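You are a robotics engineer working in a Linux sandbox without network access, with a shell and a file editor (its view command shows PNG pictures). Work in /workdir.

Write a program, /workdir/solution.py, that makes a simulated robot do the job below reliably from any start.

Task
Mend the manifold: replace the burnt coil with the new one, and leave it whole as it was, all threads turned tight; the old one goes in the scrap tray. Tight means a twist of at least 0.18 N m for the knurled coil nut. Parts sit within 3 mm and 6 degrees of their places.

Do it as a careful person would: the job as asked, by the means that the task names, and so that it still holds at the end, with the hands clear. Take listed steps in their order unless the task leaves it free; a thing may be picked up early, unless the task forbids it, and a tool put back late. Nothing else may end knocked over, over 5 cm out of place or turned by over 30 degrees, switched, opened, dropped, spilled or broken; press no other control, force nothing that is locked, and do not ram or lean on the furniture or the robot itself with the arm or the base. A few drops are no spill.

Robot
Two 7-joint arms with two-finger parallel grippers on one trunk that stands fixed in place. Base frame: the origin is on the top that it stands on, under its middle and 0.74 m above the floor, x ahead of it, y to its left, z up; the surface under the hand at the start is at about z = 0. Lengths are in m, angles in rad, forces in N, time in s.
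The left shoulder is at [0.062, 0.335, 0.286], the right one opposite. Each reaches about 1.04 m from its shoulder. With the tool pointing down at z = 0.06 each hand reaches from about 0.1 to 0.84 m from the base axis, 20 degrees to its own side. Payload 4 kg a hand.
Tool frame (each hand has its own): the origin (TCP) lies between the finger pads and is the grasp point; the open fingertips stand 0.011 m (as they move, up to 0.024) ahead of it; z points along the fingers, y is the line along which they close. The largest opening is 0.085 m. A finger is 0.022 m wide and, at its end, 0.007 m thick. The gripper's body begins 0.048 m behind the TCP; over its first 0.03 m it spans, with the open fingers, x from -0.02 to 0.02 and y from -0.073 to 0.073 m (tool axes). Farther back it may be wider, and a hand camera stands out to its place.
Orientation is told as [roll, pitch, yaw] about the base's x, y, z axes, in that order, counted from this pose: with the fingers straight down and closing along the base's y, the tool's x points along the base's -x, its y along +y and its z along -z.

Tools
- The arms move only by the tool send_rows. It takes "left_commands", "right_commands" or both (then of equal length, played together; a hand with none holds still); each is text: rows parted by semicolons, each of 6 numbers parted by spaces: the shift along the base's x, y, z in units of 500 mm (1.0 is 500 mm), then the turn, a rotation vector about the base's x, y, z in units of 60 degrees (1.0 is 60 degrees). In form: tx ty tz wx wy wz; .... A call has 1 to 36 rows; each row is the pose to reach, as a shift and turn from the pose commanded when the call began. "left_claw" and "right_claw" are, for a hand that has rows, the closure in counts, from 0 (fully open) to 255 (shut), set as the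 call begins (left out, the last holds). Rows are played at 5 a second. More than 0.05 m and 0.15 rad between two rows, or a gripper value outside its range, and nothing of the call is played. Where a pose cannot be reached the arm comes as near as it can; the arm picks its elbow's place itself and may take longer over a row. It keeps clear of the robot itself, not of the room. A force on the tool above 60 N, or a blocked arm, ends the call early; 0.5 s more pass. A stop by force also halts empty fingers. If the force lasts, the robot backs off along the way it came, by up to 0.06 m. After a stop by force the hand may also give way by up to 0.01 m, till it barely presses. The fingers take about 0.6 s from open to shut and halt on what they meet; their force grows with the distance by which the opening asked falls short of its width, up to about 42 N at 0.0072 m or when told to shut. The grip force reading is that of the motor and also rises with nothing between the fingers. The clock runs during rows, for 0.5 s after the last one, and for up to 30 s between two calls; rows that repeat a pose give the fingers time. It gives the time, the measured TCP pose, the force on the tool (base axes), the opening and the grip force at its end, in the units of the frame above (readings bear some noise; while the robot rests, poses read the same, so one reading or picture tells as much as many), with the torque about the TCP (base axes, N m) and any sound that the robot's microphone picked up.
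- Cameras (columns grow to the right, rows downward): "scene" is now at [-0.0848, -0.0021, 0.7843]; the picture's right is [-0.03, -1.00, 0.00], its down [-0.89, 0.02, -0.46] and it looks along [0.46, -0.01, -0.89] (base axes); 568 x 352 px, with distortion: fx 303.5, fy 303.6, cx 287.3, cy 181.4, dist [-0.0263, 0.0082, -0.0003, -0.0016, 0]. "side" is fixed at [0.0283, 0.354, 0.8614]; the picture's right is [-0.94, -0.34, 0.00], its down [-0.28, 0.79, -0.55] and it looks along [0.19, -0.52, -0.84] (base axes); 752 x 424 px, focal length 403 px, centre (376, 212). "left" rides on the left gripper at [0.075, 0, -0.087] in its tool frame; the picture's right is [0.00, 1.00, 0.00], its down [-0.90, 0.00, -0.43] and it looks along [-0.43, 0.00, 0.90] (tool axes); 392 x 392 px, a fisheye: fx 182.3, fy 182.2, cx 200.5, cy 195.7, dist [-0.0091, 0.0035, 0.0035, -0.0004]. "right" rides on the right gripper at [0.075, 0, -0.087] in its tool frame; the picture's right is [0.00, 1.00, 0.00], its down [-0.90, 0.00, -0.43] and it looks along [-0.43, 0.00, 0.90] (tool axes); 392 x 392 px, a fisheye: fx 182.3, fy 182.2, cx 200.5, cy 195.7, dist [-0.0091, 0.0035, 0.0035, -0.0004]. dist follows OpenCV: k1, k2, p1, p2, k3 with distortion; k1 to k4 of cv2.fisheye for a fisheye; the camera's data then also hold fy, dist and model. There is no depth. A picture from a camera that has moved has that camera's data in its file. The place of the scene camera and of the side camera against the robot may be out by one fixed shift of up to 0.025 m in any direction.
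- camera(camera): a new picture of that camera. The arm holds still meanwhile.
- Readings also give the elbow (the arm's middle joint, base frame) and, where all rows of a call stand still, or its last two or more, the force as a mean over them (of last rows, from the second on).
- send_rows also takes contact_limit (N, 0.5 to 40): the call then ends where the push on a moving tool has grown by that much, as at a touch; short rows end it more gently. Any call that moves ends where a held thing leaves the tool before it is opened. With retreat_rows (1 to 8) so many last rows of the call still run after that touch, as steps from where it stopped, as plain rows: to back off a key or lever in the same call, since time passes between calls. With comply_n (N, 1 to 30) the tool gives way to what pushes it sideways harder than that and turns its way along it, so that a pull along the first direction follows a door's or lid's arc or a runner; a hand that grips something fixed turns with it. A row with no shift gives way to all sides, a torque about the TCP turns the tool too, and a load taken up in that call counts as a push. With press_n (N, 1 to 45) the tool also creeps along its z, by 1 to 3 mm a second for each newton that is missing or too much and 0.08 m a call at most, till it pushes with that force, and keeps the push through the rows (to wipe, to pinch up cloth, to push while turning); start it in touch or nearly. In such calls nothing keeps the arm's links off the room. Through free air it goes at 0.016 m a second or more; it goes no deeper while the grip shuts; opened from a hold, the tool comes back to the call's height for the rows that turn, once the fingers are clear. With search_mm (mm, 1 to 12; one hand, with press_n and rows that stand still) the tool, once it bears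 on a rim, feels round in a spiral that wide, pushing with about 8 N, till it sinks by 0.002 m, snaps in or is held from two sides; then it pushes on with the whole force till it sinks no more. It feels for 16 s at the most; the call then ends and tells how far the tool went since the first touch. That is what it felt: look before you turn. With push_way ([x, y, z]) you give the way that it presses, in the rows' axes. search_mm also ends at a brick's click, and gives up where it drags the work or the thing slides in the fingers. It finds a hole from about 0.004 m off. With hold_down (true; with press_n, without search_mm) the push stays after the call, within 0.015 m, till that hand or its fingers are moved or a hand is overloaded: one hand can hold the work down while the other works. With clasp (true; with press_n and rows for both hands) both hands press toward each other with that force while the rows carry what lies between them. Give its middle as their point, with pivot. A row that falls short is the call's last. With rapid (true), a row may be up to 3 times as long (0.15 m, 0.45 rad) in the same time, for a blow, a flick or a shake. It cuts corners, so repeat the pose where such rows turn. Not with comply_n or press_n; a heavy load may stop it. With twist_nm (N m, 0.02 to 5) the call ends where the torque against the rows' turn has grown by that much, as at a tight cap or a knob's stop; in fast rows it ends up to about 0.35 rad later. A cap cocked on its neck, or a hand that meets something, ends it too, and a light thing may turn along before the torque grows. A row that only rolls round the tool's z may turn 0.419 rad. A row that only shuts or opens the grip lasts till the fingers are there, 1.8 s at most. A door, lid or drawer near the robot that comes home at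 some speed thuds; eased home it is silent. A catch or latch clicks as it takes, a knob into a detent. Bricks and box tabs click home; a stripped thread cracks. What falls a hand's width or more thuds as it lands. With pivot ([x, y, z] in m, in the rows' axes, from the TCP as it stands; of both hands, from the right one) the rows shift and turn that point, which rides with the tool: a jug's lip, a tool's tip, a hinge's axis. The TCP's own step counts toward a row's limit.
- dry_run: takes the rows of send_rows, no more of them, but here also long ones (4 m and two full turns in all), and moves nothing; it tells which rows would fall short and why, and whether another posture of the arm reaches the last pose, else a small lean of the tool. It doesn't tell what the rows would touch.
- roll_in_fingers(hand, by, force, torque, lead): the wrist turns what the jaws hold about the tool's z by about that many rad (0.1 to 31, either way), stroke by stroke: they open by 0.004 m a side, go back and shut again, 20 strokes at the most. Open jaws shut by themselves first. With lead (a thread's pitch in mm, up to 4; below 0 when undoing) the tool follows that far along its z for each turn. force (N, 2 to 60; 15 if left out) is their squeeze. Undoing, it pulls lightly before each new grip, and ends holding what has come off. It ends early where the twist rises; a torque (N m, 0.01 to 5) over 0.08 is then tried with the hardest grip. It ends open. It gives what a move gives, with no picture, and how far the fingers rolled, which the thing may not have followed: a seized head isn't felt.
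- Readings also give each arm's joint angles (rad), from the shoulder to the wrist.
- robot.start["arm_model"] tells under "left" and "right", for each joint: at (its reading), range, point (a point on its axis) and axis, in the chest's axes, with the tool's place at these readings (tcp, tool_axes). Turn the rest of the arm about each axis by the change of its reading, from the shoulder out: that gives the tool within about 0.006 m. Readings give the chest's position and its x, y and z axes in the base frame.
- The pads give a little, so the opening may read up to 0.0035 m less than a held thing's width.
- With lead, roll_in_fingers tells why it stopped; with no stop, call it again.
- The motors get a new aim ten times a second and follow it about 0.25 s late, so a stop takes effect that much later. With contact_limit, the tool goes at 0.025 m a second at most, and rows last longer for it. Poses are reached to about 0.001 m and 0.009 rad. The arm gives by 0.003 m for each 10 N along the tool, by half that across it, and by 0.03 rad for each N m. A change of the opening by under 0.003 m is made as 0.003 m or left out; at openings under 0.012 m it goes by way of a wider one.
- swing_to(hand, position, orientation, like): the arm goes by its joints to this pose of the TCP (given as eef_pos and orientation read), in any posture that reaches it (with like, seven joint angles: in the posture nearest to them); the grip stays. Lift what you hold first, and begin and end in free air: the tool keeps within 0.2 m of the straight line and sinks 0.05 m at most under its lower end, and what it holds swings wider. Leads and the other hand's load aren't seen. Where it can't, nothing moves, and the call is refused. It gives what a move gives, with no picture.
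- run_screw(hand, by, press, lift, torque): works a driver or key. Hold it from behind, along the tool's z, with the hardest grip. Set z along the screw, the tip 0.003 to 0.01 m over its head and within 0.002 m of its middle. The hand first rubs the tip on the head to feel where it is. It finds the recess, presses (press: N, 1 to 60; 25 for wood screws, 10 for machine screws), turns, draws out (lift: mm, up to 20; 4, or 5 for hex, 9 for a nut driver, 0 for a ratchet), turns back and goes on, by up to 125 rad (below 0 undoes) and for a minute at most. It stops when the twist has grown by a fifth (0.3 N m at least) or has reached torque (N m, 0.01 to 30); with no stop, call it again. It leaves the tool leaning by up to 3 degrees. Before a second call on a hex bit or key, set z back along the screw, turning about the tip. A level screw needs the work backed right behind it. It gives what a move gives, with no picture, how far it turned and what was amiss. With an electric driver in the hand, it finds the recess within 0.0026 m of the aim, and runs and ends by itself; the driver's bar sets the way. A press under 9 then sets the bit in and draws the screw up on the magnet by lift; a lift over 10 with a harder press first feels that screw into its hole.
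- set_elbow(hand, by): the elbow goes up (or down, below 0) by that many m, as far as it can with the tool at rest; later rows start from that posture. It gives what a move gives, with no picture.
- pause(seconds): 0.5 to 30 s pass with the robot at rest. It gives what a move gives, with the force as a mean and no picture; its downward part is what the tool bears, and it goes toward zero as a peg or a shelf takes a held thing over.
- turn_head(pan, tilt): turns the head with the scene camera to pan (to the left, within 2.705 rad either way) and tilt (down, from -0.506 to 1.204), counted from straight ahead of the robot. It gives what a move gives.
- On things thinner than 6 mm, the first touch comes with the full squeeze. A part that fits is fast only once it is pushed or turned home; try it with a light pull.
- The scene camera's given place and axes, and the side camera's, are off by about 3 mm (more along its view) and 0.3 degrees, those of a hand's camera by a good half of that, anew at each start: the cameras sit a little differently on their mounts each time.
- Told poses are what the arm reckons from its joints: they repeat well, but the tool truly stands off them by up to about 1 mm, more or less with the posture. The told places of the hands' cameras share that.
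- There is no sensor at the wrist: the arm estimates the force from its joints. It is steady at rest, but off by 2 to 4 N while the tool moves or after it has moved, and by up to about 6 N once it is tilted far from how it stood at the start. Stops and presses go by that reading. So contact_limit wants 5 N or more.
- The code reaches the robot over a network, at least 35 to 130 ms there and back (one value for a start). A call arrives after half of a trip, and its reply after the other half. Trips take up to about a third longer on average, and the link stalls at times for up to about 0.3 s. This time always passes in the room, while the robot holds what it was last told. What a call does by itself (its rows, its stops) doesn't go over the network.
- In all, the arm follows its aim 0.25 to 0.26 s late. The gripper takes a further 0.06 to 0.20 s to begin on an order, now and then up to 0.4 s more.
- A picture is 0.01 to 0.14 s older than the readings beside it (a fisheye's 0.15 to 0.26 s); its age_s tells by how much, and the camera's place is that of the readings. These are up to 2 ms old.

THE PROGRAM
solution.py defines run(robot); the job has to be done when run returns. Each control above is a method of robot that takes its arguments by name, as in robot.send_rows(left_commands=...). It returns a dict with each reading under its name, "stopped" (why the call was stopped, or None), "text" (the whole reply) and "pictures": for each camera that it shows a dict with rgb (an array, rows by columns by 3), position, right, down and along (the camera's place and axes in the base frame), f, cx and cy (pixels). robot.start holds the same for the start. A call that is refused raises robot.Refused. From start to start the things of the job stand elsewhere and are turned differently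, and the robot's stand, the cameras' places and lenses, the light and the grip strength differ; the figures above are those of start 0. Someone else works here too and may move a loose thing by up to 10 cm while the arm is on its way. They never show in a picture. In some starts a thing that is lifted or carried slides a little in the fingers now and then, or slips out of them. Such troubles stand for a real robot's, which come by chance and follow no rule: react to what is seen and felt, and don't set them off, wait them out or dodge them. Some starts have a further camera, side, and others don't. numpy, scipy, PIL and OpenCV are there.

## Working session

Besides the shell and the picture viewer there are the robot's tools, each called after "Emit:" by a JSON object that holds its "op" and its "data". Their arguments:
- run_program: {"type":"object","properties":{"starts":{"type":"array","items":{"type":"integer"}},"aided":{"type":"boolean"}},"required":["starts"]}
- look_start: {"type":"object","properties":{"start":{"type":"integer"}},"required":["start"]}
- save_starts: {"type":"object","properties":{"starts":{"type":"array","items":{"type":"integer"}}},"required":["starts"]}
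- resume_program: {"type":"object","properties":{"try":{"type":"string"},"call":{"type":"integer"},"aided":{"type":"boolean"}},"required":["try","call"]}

Start 0 reads:
clock: 0.0
left_eef_pos: [0.5431, 0.025, 0.3193]
left_orientation: [0.0, 0.0, 0.0]
left_contact_force: [0.0, 0.0, 0.0]
left_torque: [0.0, 0.0, 0.0]
left_grip_width: 0.0851
left_finger_force: 0.0
left_joint angles: [0.449, 0.674, -0.269, 0.876, 0.168, 1.609, 2.487]
left_elbow: [0.298, 0.2219, 0.616]
right_eef_pos: [0.4554, -0.4309, 0.279]
right_orientation: [0.001, 0.0, 0.0]
right_contact_force: [0.0, 0.0, 0.0]
right_torque: [0.0, 0.0, 0.0]
right_grip_width: 0.0851
right_finger_force: 0.0
right_joint angles: [0.473, 0.367, 1.014, 1.663, -0.325, 1.293, -2.541]
right_elbow: [0.203, -0.2659, 0.6771]
chest position: [0.0, -0.0001, 0.2859]
chest axes: [[1.0, 0.0, 0.0], [0.0, 1.0, 0.0], [0.0, 0.0, 1.0]]
head pan, tilt: [-0.028, 1.091]
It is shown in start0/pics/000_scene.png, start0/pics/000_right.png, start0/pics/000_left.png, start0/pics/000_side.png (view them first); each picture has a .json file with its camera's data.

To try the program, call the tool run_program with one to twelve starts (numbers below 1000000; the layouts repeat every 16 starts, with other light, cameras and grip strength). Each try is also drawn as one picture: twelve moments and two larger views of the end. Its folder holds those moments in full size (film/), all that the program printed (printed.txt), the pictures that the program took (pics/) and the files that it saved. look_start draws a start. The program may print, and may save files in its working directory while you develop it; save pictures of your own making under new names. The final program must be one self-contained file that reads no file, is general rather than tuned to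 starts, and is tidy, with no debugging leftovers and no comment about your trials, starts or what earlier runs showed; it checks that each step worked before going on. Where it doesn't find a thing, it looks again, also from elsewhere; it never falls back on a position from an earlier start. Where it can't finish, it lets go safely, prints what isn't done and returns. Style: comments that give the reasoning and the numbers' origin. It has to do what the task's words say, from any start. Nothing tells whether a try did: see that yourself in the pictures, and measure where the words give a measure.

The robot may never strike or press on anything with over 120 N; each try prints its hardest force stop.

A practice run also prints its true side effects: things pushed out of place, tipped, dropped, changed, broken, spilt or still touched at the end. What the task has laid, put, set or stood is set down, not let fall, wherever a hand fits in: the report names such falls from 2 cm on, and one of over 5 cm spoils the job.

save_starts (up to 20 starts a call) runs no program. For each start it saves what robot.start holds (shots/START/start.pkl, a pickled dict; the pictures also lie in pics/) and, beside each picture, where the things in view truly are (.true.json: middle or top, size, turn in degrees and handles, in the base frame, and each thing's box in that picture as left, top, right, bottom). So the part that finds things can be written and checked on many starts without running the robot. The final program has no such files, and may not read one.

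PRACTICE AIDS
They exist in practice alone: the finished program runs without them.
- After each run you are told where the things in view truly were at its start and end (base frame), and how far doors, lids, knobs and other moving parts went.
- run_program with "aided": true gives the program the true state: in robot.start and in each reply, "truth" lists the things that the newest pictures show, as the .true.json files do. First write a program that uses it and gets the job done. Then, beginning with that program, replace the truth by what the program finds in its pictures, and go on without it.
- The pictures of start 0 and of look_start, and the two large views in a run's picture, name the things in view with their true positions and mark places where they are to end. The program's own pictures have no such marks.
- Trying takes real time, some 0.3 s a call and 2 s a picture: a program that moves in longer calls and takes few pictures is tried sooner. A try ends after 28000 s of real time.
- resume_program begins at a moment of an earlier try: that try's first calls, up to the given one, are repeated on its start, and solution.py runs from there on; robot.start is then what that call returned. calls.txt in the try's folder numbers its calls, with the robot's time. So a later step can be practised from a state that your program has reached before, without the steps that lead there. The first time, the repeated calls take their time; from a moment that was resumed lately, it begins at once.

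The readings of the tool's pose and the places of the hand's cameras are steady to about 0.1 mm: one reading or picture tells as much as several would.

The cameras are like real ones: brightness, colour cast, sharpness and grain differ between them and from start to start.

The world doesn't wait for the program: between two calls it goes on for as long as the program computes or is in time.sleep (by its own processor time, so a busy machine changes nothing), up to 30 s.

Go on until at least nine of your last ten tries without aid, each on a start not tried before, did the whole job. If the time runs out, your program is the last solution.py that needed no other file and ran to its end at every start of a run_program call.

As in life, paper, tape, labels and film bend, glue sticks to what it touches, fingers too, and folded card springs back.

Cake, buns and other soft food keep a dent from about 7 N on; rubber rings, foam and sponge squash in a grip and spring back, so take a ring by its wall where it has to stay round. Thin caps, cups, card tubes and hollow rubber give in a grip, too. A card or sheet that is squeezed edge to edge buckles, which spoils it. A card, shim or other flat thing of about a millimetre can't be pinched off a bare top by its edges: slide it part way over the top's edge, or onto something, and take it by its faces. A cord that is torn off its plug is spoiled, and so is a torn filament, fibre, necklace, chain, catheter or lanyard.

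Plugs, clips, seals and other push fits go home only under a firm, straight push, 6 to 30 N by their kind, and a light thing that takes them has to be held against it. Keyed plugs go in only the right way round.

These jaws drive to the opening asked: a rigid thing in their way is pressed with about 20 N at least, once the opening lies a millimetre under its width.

```bash
cd /workdir; ls -laR . | head -60; nproc; free -g; python3 -V
```

```text
.:
total 16
drwxr-xr-x  4 agent agent 4096 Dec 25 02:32 .
drwxr-xr-x 22 root  root  4096 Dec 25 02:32 ..
drwxr-xr-x  2 agent agent 4096 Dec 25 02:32 pics
drwxr-xr-x  3 agent agent 4096 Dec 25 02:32 start0

./pics:
total 8
drwxr-xr-x 2 agent agent 4096 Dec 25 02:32 .
drwxr-xr-x 4 agent agent 4096 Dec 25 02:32 ..

./start0:
total 12
drwxr-xr-x 3 agent agent 4096 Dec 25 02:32 .
drwxr-xr-x 4 agent agent 4096 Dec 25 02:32 ..
drwxr-xr-x 2 agent agent 4096 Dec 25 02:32 pics

./start0/pics:
total 1200
drwxr-xr-x 2 agent agent   4096 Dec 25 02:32 .
drwxr-xr-x 3 agent agent   4096 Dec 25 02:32 ..
-rw-r--r-- 1 agent agent    271 Jan  1  1970 000_left.json
-rw-r--r-- 1 agent agent 248182 Jan  1  1970 000_left.png
-rw-r--r-- 1 agent agent    273 Jan  1  1970 000_right.json
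-rw-r--r-- 1 agent agent 191928 Jan  1  1970 000_right.png
-rw-r--r-- 1 agent agent    280 Jan  1  1970 000_scene.json
-rw-r--r-- 1 agent agent 299508 Jan  1  1970 000_scene.png
-rw-r--r-- 1 agent agent    198 Jan  1  1970 000_side.json
-rw-r--r-- 1 agent agent 456097 Jan  1  1970 000_side.png
2
               total        used        free      shared  buff/cache   available
Mem:               3           0           3           0           0           3
Swap:              0           0           0
Python 3.13.15
```

View /workdir/start0/pics/000_scene.png

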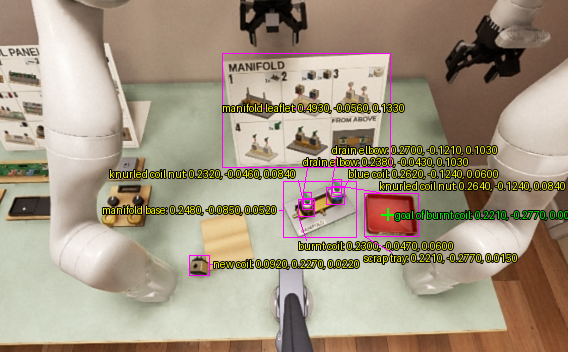

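View /workdir/start0/pics/000_side.png

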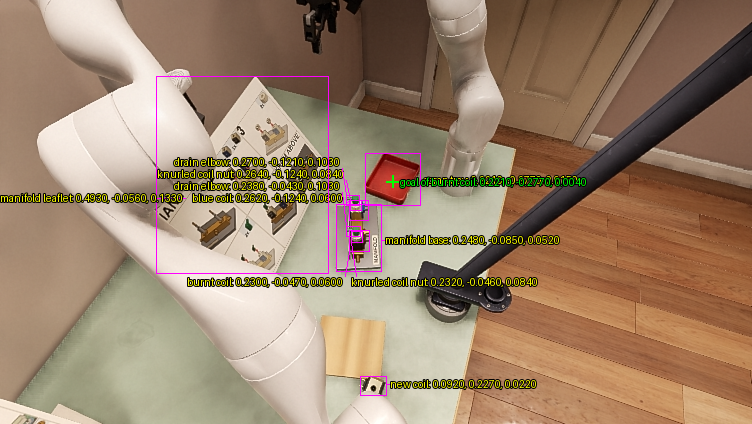

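View /workdir/start0/pics/000_left.png

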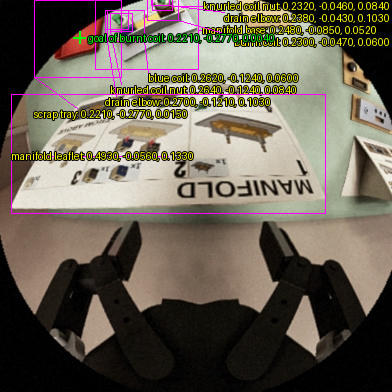

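View /workdir/start0/pics/000_right.png

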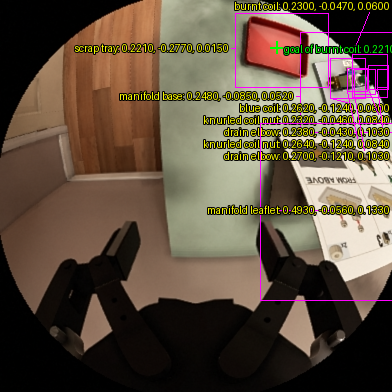

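Emit:
{"op": "save_starts", "data": {"starts": [0,1,2,3,4,5,6,7,8,9,10,11,12,13,14,15]}}

```text
shots/0: start.pkl, pics/000_scene.true.json, pics/000_right.true.json, pics/000_left.true.json, pics/000_side.true.json
shots/1: start.pkl, pics/000_scene.true.json, pics/000_right.true.json, pics/000_left.true.json, pics/000_side.true.json
shots/2: start.pkl, pics/000_scene.true.json, pics/000_right.true.json, pics/000_left.true.json, pics/000_side.true.json
shots/3: start.pkl, pics/000_scene.true.json, pics/000_right.true.json, pics/000_left.true.json, pics/000_side.true.json
shots/4: start.pkl, pics/000_scene.true.json, pics/000_right.true.json, pics/000_left.true.json, pics/000_side.true.json
shots/5: start.pkl, pics/000_scene.true.json, pics/000_right.true.json, pics/000_left.true.json, pics/000_side.true.json
shots/6: start.pkl, pics/000_scene.true.json, pics/000_right.true.json, pics/000_left.true.json, pics/000_side.true.json
shots/7: start.pkl, pics/000_scene.true.json, pics/000_right.true.json, pics/000_left.true.json, pics/000_side.true.json
shots/8: start.pkl, pics/000_scene.true.json, pics/000_right.true.json, pics/000_left.true.json, pics/000_side.true.json
shots/9: start.pkl, pics/000_scene.true.json, pics/000_right.true.json, pics/000_left.true.json, pics/000_side.true.json
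shots/10: start.pkl, pics/000_scene.true.json, pics/000_right.true.json, pics/000_left.true.json, pics/000_side.true.json
shots/11: start.pkl, pics/000_scene.true.json, pics/000_right.true.json, pics/000_left.true.json, pics/000_side.true.json
shots/12: start.pkl, pics/000_scene.true.json, pics/000_right.true.json, pics/000_left.true.json, pics/000_side.true.json
shots/13: start.pkl, pics/000_scene.true.json, pics/000_right.true.json, pics/000_left.true.json, pics/000_side.true.json
shots/14: start.pkl, pics/000_scene.true.json, pics/000_right.true.json, pics/000_left.true.json, pics/000_side.true.json
shots/15: start.pkl, pics/000_scene.true.json, pics/000_right.true.json, pics/000_left.true.json, pics/000_side.true.json
```

```bash
cd /workdir; cat start0/pics/*.json; pip list 2>/dev/null
```

```text
{"position": [0.4675, 0.0256, 0.4059], "right": [0.0005, 1.0, 0.0016], "down": [0.9022, -0.001, 0.4312], "along": [0.4312, 0.0012, -0.9022], "f": 182.3, "cx": 200.5, "cy": 195.7, "fy": 182.2, "dist": [-0.0091, 0.0035, 0.0035, -0.0004], "model": "fisheye", "age_s": 0.237}{"position": [0.3806, -0.4314, 0.3664], "right": [0.0006, 1.0, 0.0029], "down": [0.9023, -0.0018, 0.4311], "along": [0.4311, 0.0023, -0.9023], "f": 182.3, "cx": 200.5, "cy": 195.7, "fy": 182.2, "dist": [-0.0091, 0.0035, 0.0035, -0.0004], "model": "fisheye", "age_s": 0.184}{"position": [-0.0848, -0.0021, 0.7843], "right": [-0.0277, -0.9996, 0.0], "down": [-0.887, 0.0246, -0.4611], "along": [0.4609, -0.0128, -0.8873], "f": 303.5, "cx": 287.3, "cy": 181.4, "fy": 303.6, "dist": [-0.0263, 0.0082, -0.0003, -0.0016, 0], "model": "radial", "age_s": 0.043}{"position": [0.0283, 0.354, 0.8614], "right": [-0.9414, -0.3373, 0.0], "down": [-0.2819, 0.7867, -0.5493], "along": [0.1853, -0.5171, -0.8356], "f": 403.3, "cx":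 376.0, "cy": 212.0, "age_s": 0.089}
```

```bash
cd /workdir; ls -R shots/0; cat shots/0/pics/000_scene.true.json; python3 -c "
import pickle
d=pickle.load(open('shots/0/start.pkl','rb'))
for k,v in d.items():
    if k=='pictures':
        for c,p in v.items(): print(c,{a:(b if a!='rgb' else b.shape) for a,b in p.items()})
    else: print(k,':',v)
"; python3 -c "import numpy,scipy,cv2,PIL; print(numpy.__version__,scipy.__version__,cv2.__version__,PIL.__version__)"; python3 -c "import matplotlib"; python3 -c "import torch"; python3 -c "import sklearn"; which gcc g++ cc
```

```text
shots/0:
pics
start.pkl

shots/0/pics:
000_left.json
000_left.png
000_left.true.json
000_right.json
000_right.png
000_right.true.json
000_scene.json
000_scene.png
000_scene.true.json
000_side.json
000_side.png
000_side.true.json
{"time_s": 0.0, "things": [{"name": "manifold base", "centre": [0.248, -0.085, 0.052], "size": [0.176, 0.104, 0.104], "yaw": -67.0, "tilt": 0, "foot_top_z": [0.0, 0.104], "box": [283, 181, 356, 237]}, {"name": "new coil", "centre": [0.092, 0.227, 0.022], "size": [0.033, 0.038, 0.035], "yaw": 87.0, "tilt": 18, "foot_top_z": [0.0, 0.043], "box": [189, 255, 209, 275]}, {"name": "blue coil", "centre": [0.262, -0.124, 0.06], "size": [0.033, 0.038, 0.035], "yaw": -67.0, "tilt": 0, "foot_top_z": [0.042, 0.077], "box": [326, 187, 344, 204]}, {"name": "knurled coil nut", "centre": [0.232, -0.046, 0.084], "size": [0.026, 0.026, 0.013], "yaw": -67.0, "tilt": 0, "foot_top_z": [0.077, 0.09], "box": [302, 198, 312, 209]}, {"name": "drain elbow", "centre": [0.238, -0.043, 0.103], "size": [0.016, 0.03, 0.02], "yaw": -67.0, "tilt": 0, "foot_top_z": [0.093, 0.113], "box": [303, 192, 311, 204]}, {"name": "knurled coil nut", "centre": [0.264, -0.124, 0.084], "size": [0.026, 0.026, 0.013],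 "yaw": -67.0, "tilt": 0, "foot_top_z": [0.077, 0.09], "box": [331, 186, 341, 196]}, {"name": "drain elbow", "centre": [0.27, -0.121, 0.103], "size": [0.016, 0.03, 0.02], "yaw": -67.0, "tilt": 0, "foot_top_z": [0.093, 0.113], "box": [332, 179, 341, 192]}, {"name": "burnt coil", "centre": [0.23, -0.047, 0.06], "size": [0.033, 0.038, 0.035], "yaw": -67.0, "tilt": 0, "foot_top_z": [0.042, 0.077], "box": [298, 199, 314, 216]}, {"name": "scrap", "top": [0.221, -0.277, 0.004], "size": [0.124, 0.104], "yaw": -95.0}, {"name": "manifold leaflet", "centre": [0.493, -0.056, 0.133], "size": [0.42, 0.193, 0.265], "yaw": -88.0, "tilt": 0, "foot_top_z": [0.0, 0.265], "box": [222, 53, 390, 167]}, {"name": "scrap tray", "centre": [0.221, -0.277, 0.015], "size": [0.13, 0.11, 0.03], "yaw": -95.0, "tilt": 0, "foot_top_z": [0.0, 0.03], "box": [364, 193, 418, 236]}]}stopped : None
text : clock: 0.0
left_eef_pos: [0.5431, 0.025, 0.3193]
left_orientation: [0.0, 0.0, 0.0]
left_contact_force: [0.0, 0.0, 0.0]
left_torque: [0.0, 0.0, 0.0]
left_grip_width: 0.0851
left_finger_force: 0.0
left_joint angles: [0.449, 0.674, -0.269, 0.876, 0.168, 1.609, 2.487]
left_elbow: [0.298, 0.2219, 0.616]
right_eef_pos: [0.4554, -0.4309, 0.279]
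right_orientation: [0.001, 0.0, 0.0]
right_contact_force: [0.0, 0.0, 0.0]
right_torque: [0.0, 0.0, 0.0]
right_grip_width: 0.0851
right_finger_force: 0.0
right_joint angles: [0.473, 0.367, 1.014, 1.663, -0.325, 1.293, -2.541]
right_elbow: [0.203, -0.2659, 0.6771]
chest position: [0.0, -0.0001, 0.2859]
chest axes: [[1.0, 0.0, 0.0], [0.0, 1.0, 0.0], [0.0, 0.0, 1.0]]
head pan, tilt: [-0.028, 1.091]
clock : 0.0
left_eef_pos : [0.5431, 0.025, 0.3193]
left_orientation : [0.0, 0.0, 0.0]
left_contact_force : [0.0, 0.0, 0.0]
left_torque : [0.0, 0.0, 0.0]
left_grip_width : 0.0851
left_finger_force : 0.0
left_joint angles : [0.449, 0.674, -0.269, 0.876, 0.168, 1.609, 2.487]
left_elbow : [0.298, 0.2219, 0.616]
right_eef_pos : [0.4554, -0.4309, 0.279]
right_orientation : [0.001, 0.0, 0.0]
right_contact_force : [0.0, 0.0, 0.0]
right_torque : [0.0, 0.0, 0.0]
right_grip_width : 0.0851
right_finger_force : 0.0
right_joint angles : [0.473, 0.367, 1.014, 1.663, -0.325, 1.293, -2.541]
right_elbow : [0.203, -0.2659, 0.6771]
chest position : [0.0, -0.0001, 0.2859]
chest axes : [[1.0, 0.0, 0.0], [0.0, 1.0, 0.0], [0.0, 0.0, 1.0]]
head pan, tilt : [-0.028, 1.091]
scene {'position': array([-0.0848, -0.0021,  0.7843]), 'right': array([-0.0277, -0.9996,  0.    ]), 'down': array([-0.887 ,  0.0246, -0.4611]), 'along': array([ 0.4609, -0.0128, -0.8873]), 'f': 303.5, 'cx': 287.3, 'cy': 181.4, 'fy': 303.6, 'dist': array([-0.0263,  0.0082, -0.0003, -0.0016,  0.    ]), 'model': 'radial', 'age_s': 0.043, 'rgb': (352, 568, 3)}
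right {'position': array([ 0.3806, -0.4314,  0.3664]), 'right': array([6.0e-04, 1.0e+00, 2.9e-03]), 'down': array([ 0.9023, -0.0018,  0.4311]), 'along': array([ 0.4311,  0.0023, -0.9023]), 'f': 182.3, 'cx': 200.5, 'cy': 195.7, 'fy': 182.2, 'dist': array([-0.0091,  0.0035,  0.0035, -0.0004]), 'model': 'fisheye', 'age_s': 0.184, 'rgb': (392, 392, 3)}
left {'position': array([0.4675, 0.0256, 0.4059]), 'right': array([5.0e-04, 1.0e+00, 1.6e-03]), 'down': array([ 0.9022, -0.001 ,  0.4312]), 'along': array([ 0.4312,  0.0012, -0.9022]), 'f': 182.3, 'cx': 200.5, 'cy': 195.7, 'fy': 182.2, 'dist': array([-0.0091,  0.0035,  0.0035, -0.0004]), 'model': 'fisheye', 'age_s': 0.237, 'rgb': (392, 392, 3)}
side {'position': array([0.0283, 0.354 , 0.8614]), 'right': array([-0.9414, -0.3373,  0.    ]), 'down': array([-0.2819,  0.7867, -0.5493]), 'along': array([ 0.1853, -0.5171, -0.8356]), 'f': 403.3, 'cx': 376.0, 'cy': 212.0, 'age_s': 0.089, 'rgb': (424, 752, 3)}
arm_model : {'left': {'at': [0.44942, 0.67422, -0.26913, 0.87528, 0.16738, 1.60919, 2.4864], 'range': [[-3.05433, 3.05433], [-2.19911, 2.19911], [-3.05433, 3.05433], [0.03491, 2.53073], [-3.05433, 3.05433], [-2.04204, 2.04204], [-3.05433, 3.05433]], 'point': [[0.06, 0.33, -0.1283], [0.0623, 0.3348, 0.0], [0.1834, 0.2835, 0.1644], [0.2979, 0.2215, 0.3298], [0.4592, 0.0897, 0.3388], [0.543, 0.025, 0.3429], [0.5429, 0.025, 0.1754]], 'axis': [[0.0, 0.0, -1.0], [0.4344, 0.9007, 0.0], [0.5623, -0.2712, 0.7812], [0.6058, 0.7781, -0.166], [0.7924, -0.6088, 0.0384], [0.6092, 0.793, 0.0005], [0.0004, 0.0004, -1.0]], 'slides': [False, False, False, False, False, False, False], 'tcp': [0.543, 0.025, 0.0334], 'tool_axes': [[-1.0, -0.0001, -0.0004], [-0.0001, 1.0, 0.0004], [0.0004, 0.0004, -1.0]]}, 'right': {'at': [0.47368, 0.36739, 1.01421, 1.66243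, -0.32428, 1.29346, -2.5405], 'range': [[-3.05433, 3.05433], [-2.19911, 2.19911], [-3.05433, 3.05433], [0.03491, 2.53073], [-3.05433, 3.05433], [-2.04204, 2.04204], [-3.05433, 3.05433]], 'point': [[0.06, -0.33, -0.1283], [0.0625, -0.3348, 0.0], [0.1326, -0.306, 0.1964], [0.2028, -0.2662, 0.3908], [0.3711, -0.3742, 0.3317], [0.4552, -0.4316, 0.3026], [0.4554, -0.4312, 0.1351]], 'axis': [[0.0, 0.0, 1.0], [-0.4561, 0.8899, 0.0], [-0.3196, -0.1638, -0.9333], [0.4642, 0.8316, -0.3049], [-0.7933, 0.5435, 0.2744], [0.5656, 0.8247, 0.0016], [-0.0004, -0.0017, 1.0]], 'slides': [False, False, False, False, False, False, False], 'tcp': [0.4554, -0.431, -0.0069], 'tool_axes': [[-1.0, 0.0, -0.0004], [0.0, 1.0, 0.0017], [0.0004, 0.0017, -1.0]]}}
2.3.5 1.16.1 4.12.0 12.3.0Traceback (most recent call last):
  File "<string>", line 1, in <module>
    import matplotlib
ModuleNotFoundError: No module named 'matplotlib'
Traceback (most recent call last):
  File "<string>", line 1, in <module>
    import torch
ModuleNotFoundError: No module named 'torch'
Traceback (most recent call last):
  File "<string>", line 1, in <module>
    import sklearn
ModuleNotFoundError: No module named 'sklearn'
which: no gcc in (/usr/local/sbin:/usr/local/bin:/usr/sbin:/usr/bin:/sbin:/bin)
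which: no g++ in (/usr/local/sbin:/usr/local/bin:/usr/sbin:/usr/bin:/sbin:/bin)
which: no cc in (/usr/local/sbin:/usr/local/bin:/usr/sbin:/usr/bin:/sbin:/bin)
```

```bash
cd /workdir; mkdir -p v; cat > tools.py <<'EOF'
import pickle, json, glob, numpy as np, cv2
def load(s): return pickle.load(open(f'shots/{s}/start.pkl','rb'))
def truth(s):
    out=[]
    seen=set()
    for c in ['scene','side','left','right']:
        try: t=json.load(open(f'shots/{s}/pics/000_{c}.true.json'))
        except: continue
        for th in t['things']:
            k=(th['name'],tuple(th.get('centre',th.get('top',[]))))
            if k not in seen: seen.add(k); out.append(th)
    return out
def save(name,rgb): cv2.imwrite(name,cv2.cvtColor(np.ascontiguousarray(rgb),cv2.COLOR_RGB2BGR))
def grid(ims,n):
    h=max(i.shape[0] for i in ims); w=max(i.shape[1] for i in ims)
    rows=(len(ims)+n-1)//n
    G=np.zeros((rows*h,n*w,3),np.uint8)
    for k,i in enumerate(ims):
        G[(k//n)*h:(k//n)*h+i.shape[0],(k%n)*w:(k%n)*w+i.shape[1]]=i
    return G
EOF
python3 -c "
from tools import *
for s in range(16):
    d=load(s)
    print('---',s,d['left_eef_pos'],d['right_eef_pos'],d['head pan, tilt'],d['chest position'],d['pictures']['scene']['position'],list(d['pictures']))
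    for t in truth(s): print('  ',t['name'],t.get('centre',t.get('top')),t['size'],t['yaw'],t.get('tilt'),t.get('foot_top_z'), {k:v for k,v in t.items() if k not in ('name','centre','top','size','yaw','tilt','foot_top_z','box')})
for g in range(2):
    save(f'v/scenes{g}.png',grid([load(s)['pictures']['scene']['rgb'] for s in range(g*8,g*8+8)],3))
"
```

```text
--- 0 [0.5431, 0.025, 0.3193] [0.4554, -0.4309, 0.279] [-0.028, 1.091] [0.0, -0.0001, 0.2859] [-0.0848 -0.0021  0.7843] ['scene', 'right', 'left', 'side']
   manifold base [0.248, -0.085, 0.052] [0.176, 0.104, 0.104] -67.0 0 [0.0, 0.104] {}
   new coil [0.092, 0.227, 0.022] [0.033, 0.038, 0.035] 87.0 18 [0.0, 0.043] {}
   blue coil [0.262, -0.124, 0.06] [0.033, 0.038, 0.035] -67.0 0 [0.042, 0.077] {}
   knurled coil nut [0.232, -0.046, 0.084] [0.026, 0.026, 0.013] -67.0 0 [0.077, 0.09] {}
   drain elbow [0.238, -0.043, 0.103] [0.016, 0.03, 0.02] -67.0 0 [0.093, 0.113] {}
   knurled coil nut [0.264, -0.124, 0.084] [0.026, 0.026, 0.013] -67.0 0 [0.077, 0.09] {}
   drain elbow [0.27, -0.121, 0.103] [0.016, 0.03, 0.02] -67.0 0 [0.093, 0.113] {}
   burnt coil [0.23, -0.047, 0.06] [0.033, 0.038, 0.035] -67.0 0 [0.042, 0.077] {}
   scrap [0.221, -0.277, 0.004] [0.124, 0.104] -95.0 None None {}
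   manifold leaflet [0.493, -0.056, 0.133] [0.42, 0.193, 0.265] -88.0 0 [0.0, 0.265] {}
   scrap tray [0.221, -0.277, 0.015] [0.13, 0.11, 0.03] -95.0 0 [0.0, 0.03] {}
--- 1 [0.5191, 0.3913, 0.3252] [0.3754, -0.0137, 0.3747] [0.222, 1.192] [0.0001, 0.0, 0.2859] [-0.0958  0.0144  0.7772] ['scene', 'right', 'left', 'side']
   manifold base [0.164, 0.083, 0.052] [0.176, 0.104, 0.104] -109.0 0 [0.0, 0.104] {}
   new coil [0.232, 0.331, 0.026] [0.033, 0.038, 0.035] -58.0 0 [0.008, 0.043] {}
   blue coil [0.149, 0.044, 0.06] [0.033, 0.038, 0.035] -109.0 0 [0.042, 0.077] {}
   knurled coil nut [0.178, 0.123, 0.084] [0.026, 0.026, 0.013] -109.0 0 [0.077, 0.09] {}
   drain elbow [0.185, 0.12, 0.103] [0.016, 0.03, 0.02] -109.0 0 [0.093, 0.113] {}
   knurled coil nut [0.15, 0.044, 0.084] [0.026, 0.026, 0.013] -109.0 0 [0.077, 0.09] {}
   drain elbow [0.157, 0.041, 0.103] [0.016, 0.03, 0.02] -109.0 0 [0.093, 0.113] {}
   burnt coil [0.176, 0.123, 0.06] [0.033, 0.038, 0.035] -109.0 0 [0.042, 0.077] {}
   scrap [0.198, -0.159, 0.004] [0.124, 0.104] -101.0 None None {}
   manifold leaflet [0.466, -0.061, 0.133] [0.42, 0.193, 0.265] -93.0 0 [0.0, 0.265] {}
   display bezel [0.319, 0.555, 0.013] [0.062, 0.022, 0.011] -90.0 0 [0.008, 0.019] {}
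   panel dial [0.279, 0.52, 0.017] [0.028, 0.028, 0.017] -90.0 0 [0.008, 0.025] {}
   fascia [0.391, 0.65, 0.02] [0.204, 0.056, 0.024] -90.0 0 [0.008, 0.032] {}
   scrap tray [0.198, -0.159, 0.015] [0.13, 0.11, 0.03] -101.0 0 [0.0, 0.03] {}
   panel dial rack [0.271, 0.555, 0.009] [0.116, 0.124, 0.018] -90.0 0 [0.0, 0.018] {}
   panel dial [0.279, 0.59, 0.017] [0.028, 0.028, 0.017] -90.0 0 [0.008, 0.025] {}
--- 2 [0.456, -0.0606, 0.3753] [0.4392, -0.5573, 0.276] [-0.634, 1.044] [-0.0002, -0.0001, 0.2858] [-0.0959 -0.0471  0.788 ] ['scene', 'right', 'left', 'side']
   manifold base [0.236, -0.311, 0.052] [0.176, 0.104, 0.104] -70.0 0 [0.0, 0.104] {}
   new coil [0.145, -0.11, 0.026] [0.033, 0.038, 0.035] -29.0 0 [0.008, 0.043] {}
   blue coil [0.248, -0.351, 0.06] [0.033, 0.038, 0.035] -70.0 0 [0.042, 0.077] {}
   knurled coil nut [0.222, -0.271, 0.084] [0.026, 0.026, 0.013] -70.0 0 [0.077, 0.09] {}
   drain elbow [0.228, -0.269, 0.103] [0.016, 0.03, 0.02] -70.0 0 [0.093, 0.113] {}
   knurled coil nut [0.25, -0.35, 0.084] [0.026, 0.026, 0.013] -70.0 0 [0.077, 0.09] {}
   drain elbow [0.257, -0.348, 0.103] [0.016, 0.03, 0.02] -70.0 0 [0.093, 0.113] {}
   burnt coil [0.22, -0.272, 0.06] [0.033, 0.038, 0.035] -70.0 0 [0.042, 0.077] {}
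   scrap [0.107, -0.577, 0.004] [0.124, 0.104] -69.0 None None {}
   manifold leaflet [0.486, -0.419, 0.133] [0.42, 0.193, 0.265] -90.0 0 [0.0, 0.265] {}
   scrap tray [0.107, -0.577, 0.015] [0.13, 0.11, 0.03] -69.0 0 [0.0, 0.03] {}
   panel dial [0.279, 0.12, 0.017] [0.028, 0.028, 0.017] -90.0 0 [0.008, 0.025] {}
   display bezel [0.319, 0.155, 0.013] [0.062, 0.022, 0.011] -90.0 0 [0.008, 0.019] {}
--- 3 [0.4576, 0.2932, 0.3184] [0.4424, -0.1245, 0.2777] [-0.293, 1.201] [-0.0002, 0.0002, 0.2857] [-0.0978 -0.0188  0.7767] ['scene', 'right', 'left', 'side']
   manifold base [0.171, 0.043, 0.052] [0.176, 0.104, 0.104] -74.0 0 [0.0, 0.104] {}
   new coil [0.161, 0.298, 0.026] [0.033, 0.038, 0.035] 95.0 0 [0.008, 0.043] {}
   blue coil [0.181, 0.002, 0.06] [0.033, 0.038, 0.035] -74.0 0 [0.042, 0.077] {}
   knurled coil nut [0.16, 0.083, 0.084] [0.026, 0.026, 0.013] -74.0 0 [0.077, 0.09] {}
   drain elbow [0.166, 0.085, 0.103] [0.016, 0.03, 0.02] -74.0 0 [0.093, 0.113] {}
   knurled coil nut [0.182, 0.003, 0.084] [0.026, 0.026, 0.013] -74.0 0 [0.077, 0.09] {}
   drain elbow [0.189, 0.004, 0.103] [0.016, 0.03, 0.02] -74.0 0 [0.093, 0.113] {}
   burnt coil [0.158, 0.083, 0.06] [0.033, 0.038, 0.035] -74.0 0 [0.042, 0.077] {}
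   scrap [0.194, -0.172, 0.004] [0.124, 0.104] -121.0 None None {}
   manifold leaflet [0.487, 0.054, 0.133] [0.42, 0.193, 0.265] -106.0 0 [0.0, 0.265] {}
   scrap tray [0.194, -0.172, 0.015] [0.13, 0.11, 0.03] -121.0 0 [0.0, 0.03] {}
   spare coil board [0.218, 0.281, 0.004] [0.12, 0.14, 0.008] -54.0 0 [0.0, 0.008] {}
   panel dial [0.279, 0.52, 0.017] [0.028, 0.028, 0.017] -90.0 0 [0.008, 0.025] {}
   display bezel [0.319, 0.555, 0.013] [0.062, 0.022, 0.011] -90.0 0 [0.008, 0.019] {}
   trim ring [0.231, 0.52, 0.018] [0.04, 0.04, 0.006] -90.0 0 [0.015, 0.021] {}
--- 4 [0.3981, 0.2297, 0.3572] [0.4486, -0.1005, 0.2774] [0.157, 1.148] [-0.0001, 0.0001, 0.2858] [-0.0909  0.011   0.7802] ['scene', 'right', 'left', 'side']
   manifold base [0.266, 0.08, 0.052] [0.176, 0.104, 0.104] -105.0 0 [0.0, 0.104] {}
   new coil [0.178, 0.214, 0.02] [0.033, 0.038, 0.035] 15.0 24 [-0.003, 0.044] {}
   blue coil [0.253, 0.04, 0.06] [0.033, 0.038, 0.035] -105.0 0 [0.042, 0.077] {}
   knurled coil nut [0.277, 0.121, 0.084] [0.026, 0.026, 0.013] -105.0 0 [0.077, 0.09] {}
   drain elbow [0.284, 0.119, 0.103] [0.016, 0.03, 0.02] -105.0 0 [0.093, 0.113] {}
   knurled coil nut [0.255, 0.04, 0.084] [0.026, 0.026, 0.013] -105.0 0 [0.077, 0.09] {}
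   drain elbow [0.262, 0.038, 0.103] [0.016, 0.03, 0.02] -105.0 0 [0.093, 0.113] {}
   burnt coil [0.275, 0.121, 0.06] [0.033, 0.038, 0.035] -105.0 0 [0.042, 0.077] {}
   scrap [0.206, -0.148, 0.004] [0.124, 0.104] -74.0 None None {}
   manifold leaflet [0.501, 0.1, 0.133] [0.42, 0.193, 0.265] -80.0 0 [0.0, 0.265] {}
   scrap tray [0.206, -0.148, 0.015] [0.13, 0.11, 0.03] -74.0 0 [0.0, 0.03] {}
   spare coil board [0.214, 0.29, 0.004] [0.12, 0.14, 0.008] -97.0 0 [0.0, 0.008] {}
--- 5 [0.4566, 0.2942, 0.3561] [0.4378, -0.1396, 0.2804] [0.508, 1.194] [0.0, 0.0001, 0.2859] [-0.1027  0.0318  0.7771] ['scene', 'right', 'left', 'side']
   manifold base [0.261, 0.071, 0.052] [0.176, 0.104, 0.104] -113.0 0 [0.0, 0.104] {}
   new coil [0.18, 0.276, 0.026] [0.033, 0.038, 0.035] 130.0 0 [0.008, 0.043] {}
   blue coil [0.243, 0.033, 0.06] [0.033, 0.038, 0.035] -113.0 0 [0.042, 0.077] {}
   knurled coil nut [0.277, 0.109, 0.084] [0.026, 0.026, 0.013] -113.0 0 [0.077, 0.09] {}
   drain elbow [0.284, 0.107, 0.103] [0.016, 0.03, 0.02] -113.0 0 [0.093, 0.113] {}
   knurled coil nut [0.245, 0.032, 0.084] [0.026, 0.026, 0.013] -113.0 0 [0.077, 0.09] {}
   drain elbow [0.251, 0.029, 0.103] [0.016, 0.03, 0.02] -113.0 0 [0.093, 0.113] {}
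   burnt coil [0.275, 0.11, 0.06] [0.033, 0.038, 0.035] -113.0 0 [0.042, 0.077] {}
   scrap [0.123, -0.16, 0.004] [0.124, 0.104] -86.0 None None {}
   manifold leaflet [0.465, -0.038, 0.133] [0.42, 0.193, 0.265] -91.0 0 [0.0, 0.265] {}
   scrap tray [0.123, -0.16, 0.015] [0.13, 0.11, 0.03] -86.0 0 [0.0, 0.03] {}
   spare coil board [0.217, 0.269, 0.004] [0.12, 0.14, 0.008] -99.0 0 [0.0, 0.008] {}
   panel dial [0.279, 0.52, 0.017] [0.028, 0.028, 0.017] -90.0 0 [0.008, 0.025] {}
--- 6 [0.4474, 0.1054, 0.2726] [0.4611, -0.3889, 0.3134] [-0.209, 1.127] [-0.0001, -0.0, 0.2857] [-0.0895 -0.0149  0.7817] ['scene', 'right', 'left', 'side']
   manifold base [0.265, -0.027, 0.052] [0.176, 0.104, 0.104] -84.0 0 [0.0, 0.104] {}
   new coil [0.238, 0.147, 0.018] [0.033, 0.038, 0.035] -97.0 0 [0.0, 0.035] {}
   blue coil [0.267, -0.069, 0.06] [0.033, 0.038, 0.035] -84.0 0 [0.042, 0.077] {}
   knurled coil nut [0.26, 0.015, 0.084] [0.026, 0.026, 0.013] -84.0 0 [0.077, 0.09] {}
   drain elbow [0.267, 0.016, 0.103] [0.016, 0.03, 0.02] -84.0 0 [0.093, 0.113] {}
   knurled coil nut [0.269, -0.069, 0.084] [0.026, 0.026, 0.013] -84.0 0 [0.077, 0.09] {}
   drain elbow [0.276, -0.068, 0.103] [0.016, 0.03, 0.02] -84.0 0 [0.093, 0.113] {}
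   burnt coil [0.258, 0.015, 0.06] [0.033, 0.038, 0.035] -84.0 0 [0.042, 0.077] {}
   scrap [0.209, -0.249, 0.004] [0.124, 0.104] -93.0 None None {}
   manifold leaflet [0.493, -0.006, 0.133] [0.42, 0.193, 0.265] -94.0 0 [0.0, 0.265] {}
   scrap tray [0.209, -0.249, 0.015] [0.13, 0.11, 0.03] -93.0 0 [0.0, 0.03] {}
   panel dial [0.279, 0.42, 0.017] [0.028, 0.028, 0.017] -90.0 0 [0.008, 0.025] {}
   spare coil board [0.096, 0.169, 0.004] [0.12, 0.14, 0.008] -61.0 0 [0.0, 0.008] {}
--- 7 [0.4571, -0.0436, 0.3752] [0.3726, -0.5226, 0.3474] [-0.812, 1.161] [-0.0001, -0.0002, 0.2858] [-0.1127 -0.0499  0.7793] ['scene', 'right', 'left', 'side']
   manifold base [0.228, -0.33, 0.052] [0.176, 0.104, 0.104] -54.0 0 [0.0, 0.104] {}
   new coil [0.139, -0.153, 0.026] [0.033, 0.038, 0.035] -142.0 0 [0.008, 0.043] {}
   blue coil [0.252, -0.365, 0.06] [0.033, 0.038, 0.035] -54.0 0 [0.042, 0.077] {}
   knurled coil nut [0.203, -0.296, 0.084] [0.026, 0.026, 0.013] -54.0 0 [0.077, 0.09] {}
   drain elbow [0.209, -0.292, 0.103] [0.016, 0.03, 0.02] -54.0 0 [0.093, 0.113] {}
   knurled coil nut [0.253, -0.364, 0.084] [0.026, 0.026, 0.013] -54.0 0 [0.077, 0.09] {}
   drain elbow [0.259, -0.36, 0.103] [0.016, 0.03, 0.02] -54.0 0 [0.093, 0.113] {}
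   burnt coil [0.202, -0.298, 0.06] [0.033, 0.038, 0.035] -54.0 0 [0.042, 0.077] {}
   scrap [0.165, -0.583, 0.004] [0.124, 0.104] -60.0 None None {}
   manifold leaflet [0.492, -0.263, 0.133] [0.42, 0.193, 0.265] -106.0 0 [0.0, 0.265] {}
   scrap tray [0.165, -0.583, 0.015] [0.13, 0.11, 0.03] -60.0 0 [0.0, 0.03] {}
   panel dial [0.279, 0.12, 0.017] [0.028, 0.028, 0.017] -90.0 0 [0.008, 0.025] {}
   display bezel [0.319, 0.155, 0.013] [0.062, 0.022, 0.011] -90.0 0 [0.008, 0.019] {}
--- 8 [0.4494, 0.096, 0.2688] [0.4362, -0.3233, 0.3076] [-0.525, 1.031] [-0.0, 0.0001, 0.2858] [-0.0903 -0.0404  0.789 ] ['scene', 'right', 'left', 'side']
   manifold base [0.218, -0.032, 0.052] [0.176, 0.104, 0.104] -54.0 0 [0.0, 0.104] {}
   new coil [0.176, 0.16, 0.026] [0.033, 0.038, 0.035] 69.0 0 [0.008, 0.043] {}
   blue coil [0.241, -0.067, 0.06] [0.033, 0.038, 0.035] -54.0 0 [0.042, 0.077] {}
   knurled coil nut [0.194, 0.003, 0.084] [0.026, 0.026, 0.013] -54.0 0 [0.077, 0.09] {}
   drain elbow [0.2, 0.007, 0.103] [0.016, 0.03, 0.02] -54.0 0 [0.093, 0.113] {}
   knurled coil nut [0.243, -0.066, 0.084] [0.026, 0.026, 0.013] -54.0 0 [0.077, 0.09] {}
   drain elbow [0.249, -0.062, 0.103] [0.016, 0.03, 0.02] -54.0 0 [0.093, 0.113] {}
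   burnt coil [0.192, 0.001, 0.06] [0.033, 0.038, 0.035] -54.0 0 [0.042, 0.077] {}
   scrap [0.23, -0.259, 0.004] [0.124, 0.104] -112.0 None None {}
   manifold leaflet [0.442, -0.054, 0.133] [0.42, 0.193, 0.265] -90.0 0 [0.0, 0.265] {}
   scrap tray [0.23, -0.259, 0.015] [0.13, 0.11, 0.03] -112.0 0 [0.0, 0.03] {}
   panel dial [0.279, 0.42, 0.017] [0.028, 0.028, 0.017] -90.0 0 [0.008, 0.025] {}
   spare coil board [0.099, 0.192, 0.004] [0.12, 0.14, 0.008] -81.0 0 [0.0, 0.008] {}
--- 9 [0.4553, -0.0581, 0.3699] [0.325, -0.4986, 0.3751] [-1.171, 1.03] [-0.0, 0.0001, 0.2858] [-0.1286 -0.0744  0.7892] ['scene', 'right', 'left', 'side']
   manifold base [0.218, -0.352, 0.052] [0.176, 0.104, 0.104] -80.0 0 [0.0, 0.104] {}
   new coil [0.064, -0.239, 0.022] [0.033, 0.038, 0.035] 106.0 18 [0.0, 0.043] {}
   blue coil [0.224, -0.394, 0.06] [0.033, 0.038, 0.035] -80.0 0 [0.042, 0.077] {}
   knurled coil nut [0.211, -0.311, 0.084] [0.026, 0.026, 0.013] -80.0 0 [0.077, 0.09] {}
   drain elbow [0.218, -0.31, 0.103] [0.016, 0.03, 0.02] -80.0 0 [0.093, 0.113] {}
   knurled coil nut [0.226, -0.394, 0.084] [0.026, 0.026, 0.013] -80.0 0 [0.077, 0.09] {}
   drain elbow [0.233, -0.392, 0.103] [0.016, 0.03, 0.02] -80.0 0 [0.093, 0.113] {}
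   burnt coil [0.209, -0.311, 0.06] [0.033, 0.038, 0.035] -80.0 0 [0.042, 0.077] {}
   scrap [0.097, -0.565, 0.004] [0.124, 0.104] -125.0 None None {}
   manifold leaflet [0.443, -0.481, 0.133] [0.42, 0.193, 0.265] -92.0 0 [0.0, 0.265] {}
   display bezel [0.269, 0.105, 0.013] [0.062, 0.022, 0.011] -90.0 0 [0.008, 0.019] {}
   scrap tray [0.097, -0.565, 0.015] [0.13, 0.11, 0.03] -125.0 0 [0.0, 0.03] {}
   panel dial [0.229, 0.07, 0.017] [0.028, 0.028, 0.017] -90.0 0 [0.008, 0.025] {}
   fascia [0.341, 0.2, 0.02] [0.204, 0.056, 0.024] -90.0 0 [0.008, 0.032] {}
--- 10 [0.4593, 0.014, 0.3752] [0.4184, -0.4673, 0.2826] [0.054, 1.183] [0.0001, 0.0001, 0.2859] [-0.0935  0.0036  0.7777] ['scene', 'right', 'left', 'side']
   manifold base [0.2, -0.051, 0.052] [0.176, 0.104, 0.104] -107.0 0 [0.0, 0.104] {}
   new coil [0.099, 0.173, 0.026] [0.033, 0.038, 0.035] 40.0 0 [0.008, 0.043] {}
   blue coil [0.186, -0.09, 0.06] [0.033, 0.038, 0.035] -107.0 0 [0.042, 0.077] {}
   knurled coil nut [0.213, -0.011, 0.084] [0.026, 0.026, 0.013] -107.0 0 [0.077, 0.09] {}
   drain elbow [0.219, -0.013, 0.103] [0.016, 0.03, 0.02] -107.0 0 [0.093, 0.113] {}
   knurled coil nut [0.188, -0.091, 0.084] [0.026, 0.026, 0.013] -107.0 0 [0.077, 0.09] {}
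   drain elbow [0.195, -0.093, 0.103] [0.016, 0.03, 0.02] -107.0 0 [0.093, 0.113] {}
   burnt coil [0.211, -0.01, 0.06] [0.033, 0.038, 0.035] -107.0 0 [0.042, 0.077] {}
   scrap [0.193, -0.284, 0.004] [0.124, 0.104] -91.0 None None {}
   manifold leaflet [0.441, -0.037, 0.133] [0.42, 0.193, 0.265] -102.0 0 [0.0, 0.265] {}
   scrap tray [0.193, -0.284, 0.015] [0.13, 0.11, 0.03] -91.0 0 [0.0, 0.03] {}
--- 11 [0.4356, 0.1454, 0.3036] [0.4061, -0.2156, 0.3604] [0.325, 1.157] [0.0, -0.0, 0.2858] [-0.0945  0.022   0.7796] ['scene', 'right', 'left', 'side']
   manifold base [0.187, 0.021, 0.052] [0.176, 0.104, 0.104] -116.0 0 [0.0, 0.104] {}
   new coil [0.151, 0.242, 0.026] [0.033, 0.038, 0.035] 99.0 0 [0.008, 0.043] {}
   blue coil [0.167, -0.016, 0.06] [0.033, 0.038, 0.035] -116.0 0 [0.042, 0.077] {}
   knurled coil nut [0.205, 0.059, 0.084] [0.026, 0.026, 0.013] -116.0 0 [0.077, 0.09] {}
   drain elbow [0.212, 0.056, 0.103] [0.016, 0.03, 0.02] -116.0 0 [0.093, 0.113] {}
   knurled coil nut [0.169, -0.017, 0.084] [0.026, 0.026, 0.013] -116.0 0 [0.077, 0.09] {}
   drain elbow [0.175, -0.02, 0.103] [0.016, 0.03, 0.02] -116.0 0 [0.093, 0.113] {}
   burnt coil [0.204, 0.06, 0.06] [0.033, 0.038, 0.035] -116.0 0 [0.042, 0.077] {}
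   scrap [0.134, -0.179, 0.004] [0.124, 0.104] -79.0 None None {}
   manifold leaflet [0.454, 0.113, 0.133] [0.42, 0.193, 0.265] -106.0 0 [0.0, 0.265] {}
   spare coil board [0.21, 0.284, 0.004] [0.12, 0.14, 0.008] -86.0 0 [0.0, 0.008] {}
   scrap tray [0.134, -0.179, 0.015] [0.13, 0.11, 0.03] -79.0 0 [0.0, 0.03] {}
--- 12 [0.5405, -0.0607, 0.2979] [0.461, -0.5387, 0.357] [-0.531, 1.045] [-0.0002, 0.0001, 0.2858] [-0.0915 -0.0401  0.7879] ['scene', 'right', 'left', 'side']
   manifold base [0.244, -0.34, 0.052] [0.176, 0.104, 0.104] -86.0 0 [0.0, 0.104] {}
   new coil [0.143, -0.079, 0.026] [0.033, 0.038, 0.035] 140.0 0 [0.008, 0.043] {}
   blue coil [0.245, -0.382, 0.06] [0.033, 0.038, 0.035] -86.0 0 [0.042, 0.077] {}
   knurled coil nut [0.241, -0.298, 0.084] [0.026, 0.026, 0.013] -86.0 0 [0.077, 0.09] {}
   drain elbow [0.248, -0.298, 0.103] [0.016, 0.03, 0.02] -86.0 0 [0.093, 0.113] {}
   knurled coil nut [0.247, -0.382, 0.084] [0.026, 0.026, 0.013] -86.0 0 [0.077, 0.09] {}
   drain elbow [0.254, -0.382, 0.103] [0.016, 0.03, 0.02] -86.0 0 [0.093, 0.113] {}
   burnt coil [0.239, -0.298, 0.06] [0.033, 0.038, 0.035] -86.0 0 [0.042, 0.077] {}
   scrap [0.142, -0.551, 0.004] [0.124, 0.104] -88.0 None None {}
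   manifold leaflet [0.441, -0.484, 0.133] [0.42, 0.193, 0.265] -90.0 0 [0.0, 0.265] {}
   display bezel [0.319, 0.155, 0.013] [0.062, 0.022, 0.011] -90.0 0 [0.008, 0.019] {}
   panel dial [0.279, 0.12, 0.017] [0.028, 0.028, 0.017] -90.0 0 [0.008, 0.025] {}
   fascia [0.391, 0.25, 0.02] [0.204, 0.056, 0.024] -90.0 0 [0.008, 0.032] {}
--- 13 [0.4395, 0.3214, 0.277] [0.3723, -0.053, 0.2965] [-0.305, 1.068] [0.0001, -0.0, 0.2859] [-0.0862 -0.0232  0.7861] ['scene', 'right', 'left', 'side']
   manifold base [0.263, 0.101, 0.052] [0.176, 0.104, 0.104] -78.0 0 [0.0, 0.104] {}
   new coil [0.145, 0.289, 0.026] [0.033, 0.038, 0.035] 80.0 0 [0.008, 0.043] {}
   blue coil [0.269, 0.06, 0.06] [0.033, 0.038, 0.035] -78.0 0 [0.042, 0.077] {}
   knurled coil nut [0.254, 0.142, 0.084] [0.026, 0.026, 0.013] -78.0 0 [0.077, 0.09] {}
   drain elbow [0.261, 0.144, 0.103] [0.016, 0.03, 0.02] -78.0 0 [0.093, 0.113] {}
   knurled coil nut [0.271, 0.06, 0.084] [0.026, 0.026, 0.013] -78.0 0 [0.077, 0.09] {}
   drain elbow [0.278, 0.061, 0.103] [0.016, 0.03, 0.02] -78.0 0 [0.093, 0.113] {}
   burnt coil [0.252, 0.142, 0.06] [0.033, 0.038, 0.035] -78.0 0 [0.042, 0.077] {}
   scrap [0.121, -0.146, 0.004] [0.124, 0.104] -55.0 None None {}
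   manifold leaflet [0.47, 0.033, 0.133] [0.42, 0.193, 0.265] -94.0 0 [0.0, 0.265] {}
   spare coil board [0.201, 0.288, 0.004] [0.12, 0.14, 0.008] -98.0 0 [0.0, 0.008] {}
   panel dial [0.279, 0.52, 0.017] [0.028, 0.028, 0.017] -90.0 0 [0.008, 0.025] {}
   display bezel [0.319, 0.555, 0.013] [0.062, 0.022, 0.011] -90.0 0 [0.008, 0.019] {}
   trim ring [0.231, 0.52, 0.018] [0.04, 0.04, 0.006] -90.0 0 [0.015, 0.021] {}
   scrap tray [0.121, -0.146, 0.015] [0.13, 0.11, 0.03] -55.0 0 [0.0, 0.03] {}
   panel dial rack [0.271, 0.555, 0.009] [0.116, 0.124, 0.018] -90.0 0 [0.0, 0.018] {}
--- 14 [0.4561, -0.0588, 0.375] [0.4308, -0.4635, 0.3424] [-0.997, 1.061] [-0.0, 0.0002, 0.2858] [-0.1178 -0.0655  0.7866] ['scene', 'right', 'left', 'side']
   manifold base [0.225, -0.345, 0.052] [0.176, 0.104, 0.104] -97.0 0 [0.0, 0.104] {}
   new coil [0.092, -0.117, 0.026] [0.033, 0.038, 0.035] -103.0 0 [0.008, 0.043] {}
   blue coil [0.218, -0.387, 0.06] [0.033, 0.038, 0.035] -97.0 0 [0.042, 0.077] {}
   knurled coil nut [0.231, -0.304, 0.084] [0.026, 0.026, 0.013] -97.0 0 [0.077, 0.09] {}
   drain elbow [0.238, -0.304, 0.103] [0.016, 0.03, 0.02] -97.0 0 [0.093, 0.113] {}
   knurled coil nut [0.22, -0.387, 0.084] [0.026, 0.026, 0.013] -97.0 0 [0.077, 0.09] {}
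   drain elbow [0.227, -0.388, 0.103] [0.016, 0.03, 0.02] -97.0 0 [0.093, 0.113] {}
   burnt coil [0.229, -0.303, 0.06] [0.033, 0.038, 0.035] -97.0 0 [0.042, 0.077] {}
   scrap [0.135, -0.554, 0.004] [0.124, 0.104] -66.0 None None {}
   manifold leaflet [0.455, -0.333, 0.133] [0.42, 0.193, 0.265] -106.0 0 [0.0, 0.265] {}
   panel dial [0.279, 0.12, 0.017] [0.028, 0.028, 0.017] -90.0 0 [0.008, 0.025] {}
   display bezel [0.319, 0.155, 0.013] [0.062, 0.022, 0.011] -90.0 0 [0.008, 0.019] {}
--- 15 [0.5427, 0.0314, 0.3208] [0.4098, -0.3583, 0.3375] [-0.672, 1.127] [-0.0002, -0.0001, 0.2858] [-0.1037 -0.0448  0.7817] ['scene', 'right', 'left', 'side']
   manifold base [0.157, -0.023, 0.052] [0.176, 0.104, 0.104] -124.0 0 [0.0, 0.104] {}
   new coil [0.17, 0.129, 0.026] [0.033, 0.038, 0.035] -70.0 0 [0.008, 0.043] {}
   blue coil [0.132, -0.056, 0.06] [0.033, 0.038, 0.035] -124.0 0 [0.042, 0.077] {}
   knurled coil nut [0.181, 0.012, 0.084] [0.026, 0.026, 0.013] -124.0 0 [0.077, 0.09] {}
   drain elbow [0.187, 0.008, 0.103] [0.016, 0.03, 0.02] -124.0 0 [0.093, 0.113] {}
   knurled coil nut [0.134, -0.058, 0.084] [0.026, 0.026, 0.013] -124.0 0 [0.077, 0.09] {}
   drain elbow [0.139, -0.061, 0.103] [0.016, 0.03, 0.02] -124.0 0 [0.093, 0.113] {}
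   burnt coil [0.179, 0.013, 0.06] [0.033, 0.038, 0.035] -124.0 0 [0.042, 0.077] {}
   scrap [0.22, -0.282, 0.004] [0.124, 0.104] -110.0 None None {}
   manifold leaflet [0.426, 0.051, 0.133] [0.42, 0.193, 0.265] -77.0 0 [0.0, 0.265] {}
   scrap tray [0.22, -0.282, 0.015] [0.13, 0.11, 0.03] -110.0 0 [0.0, 0.03] {}
```

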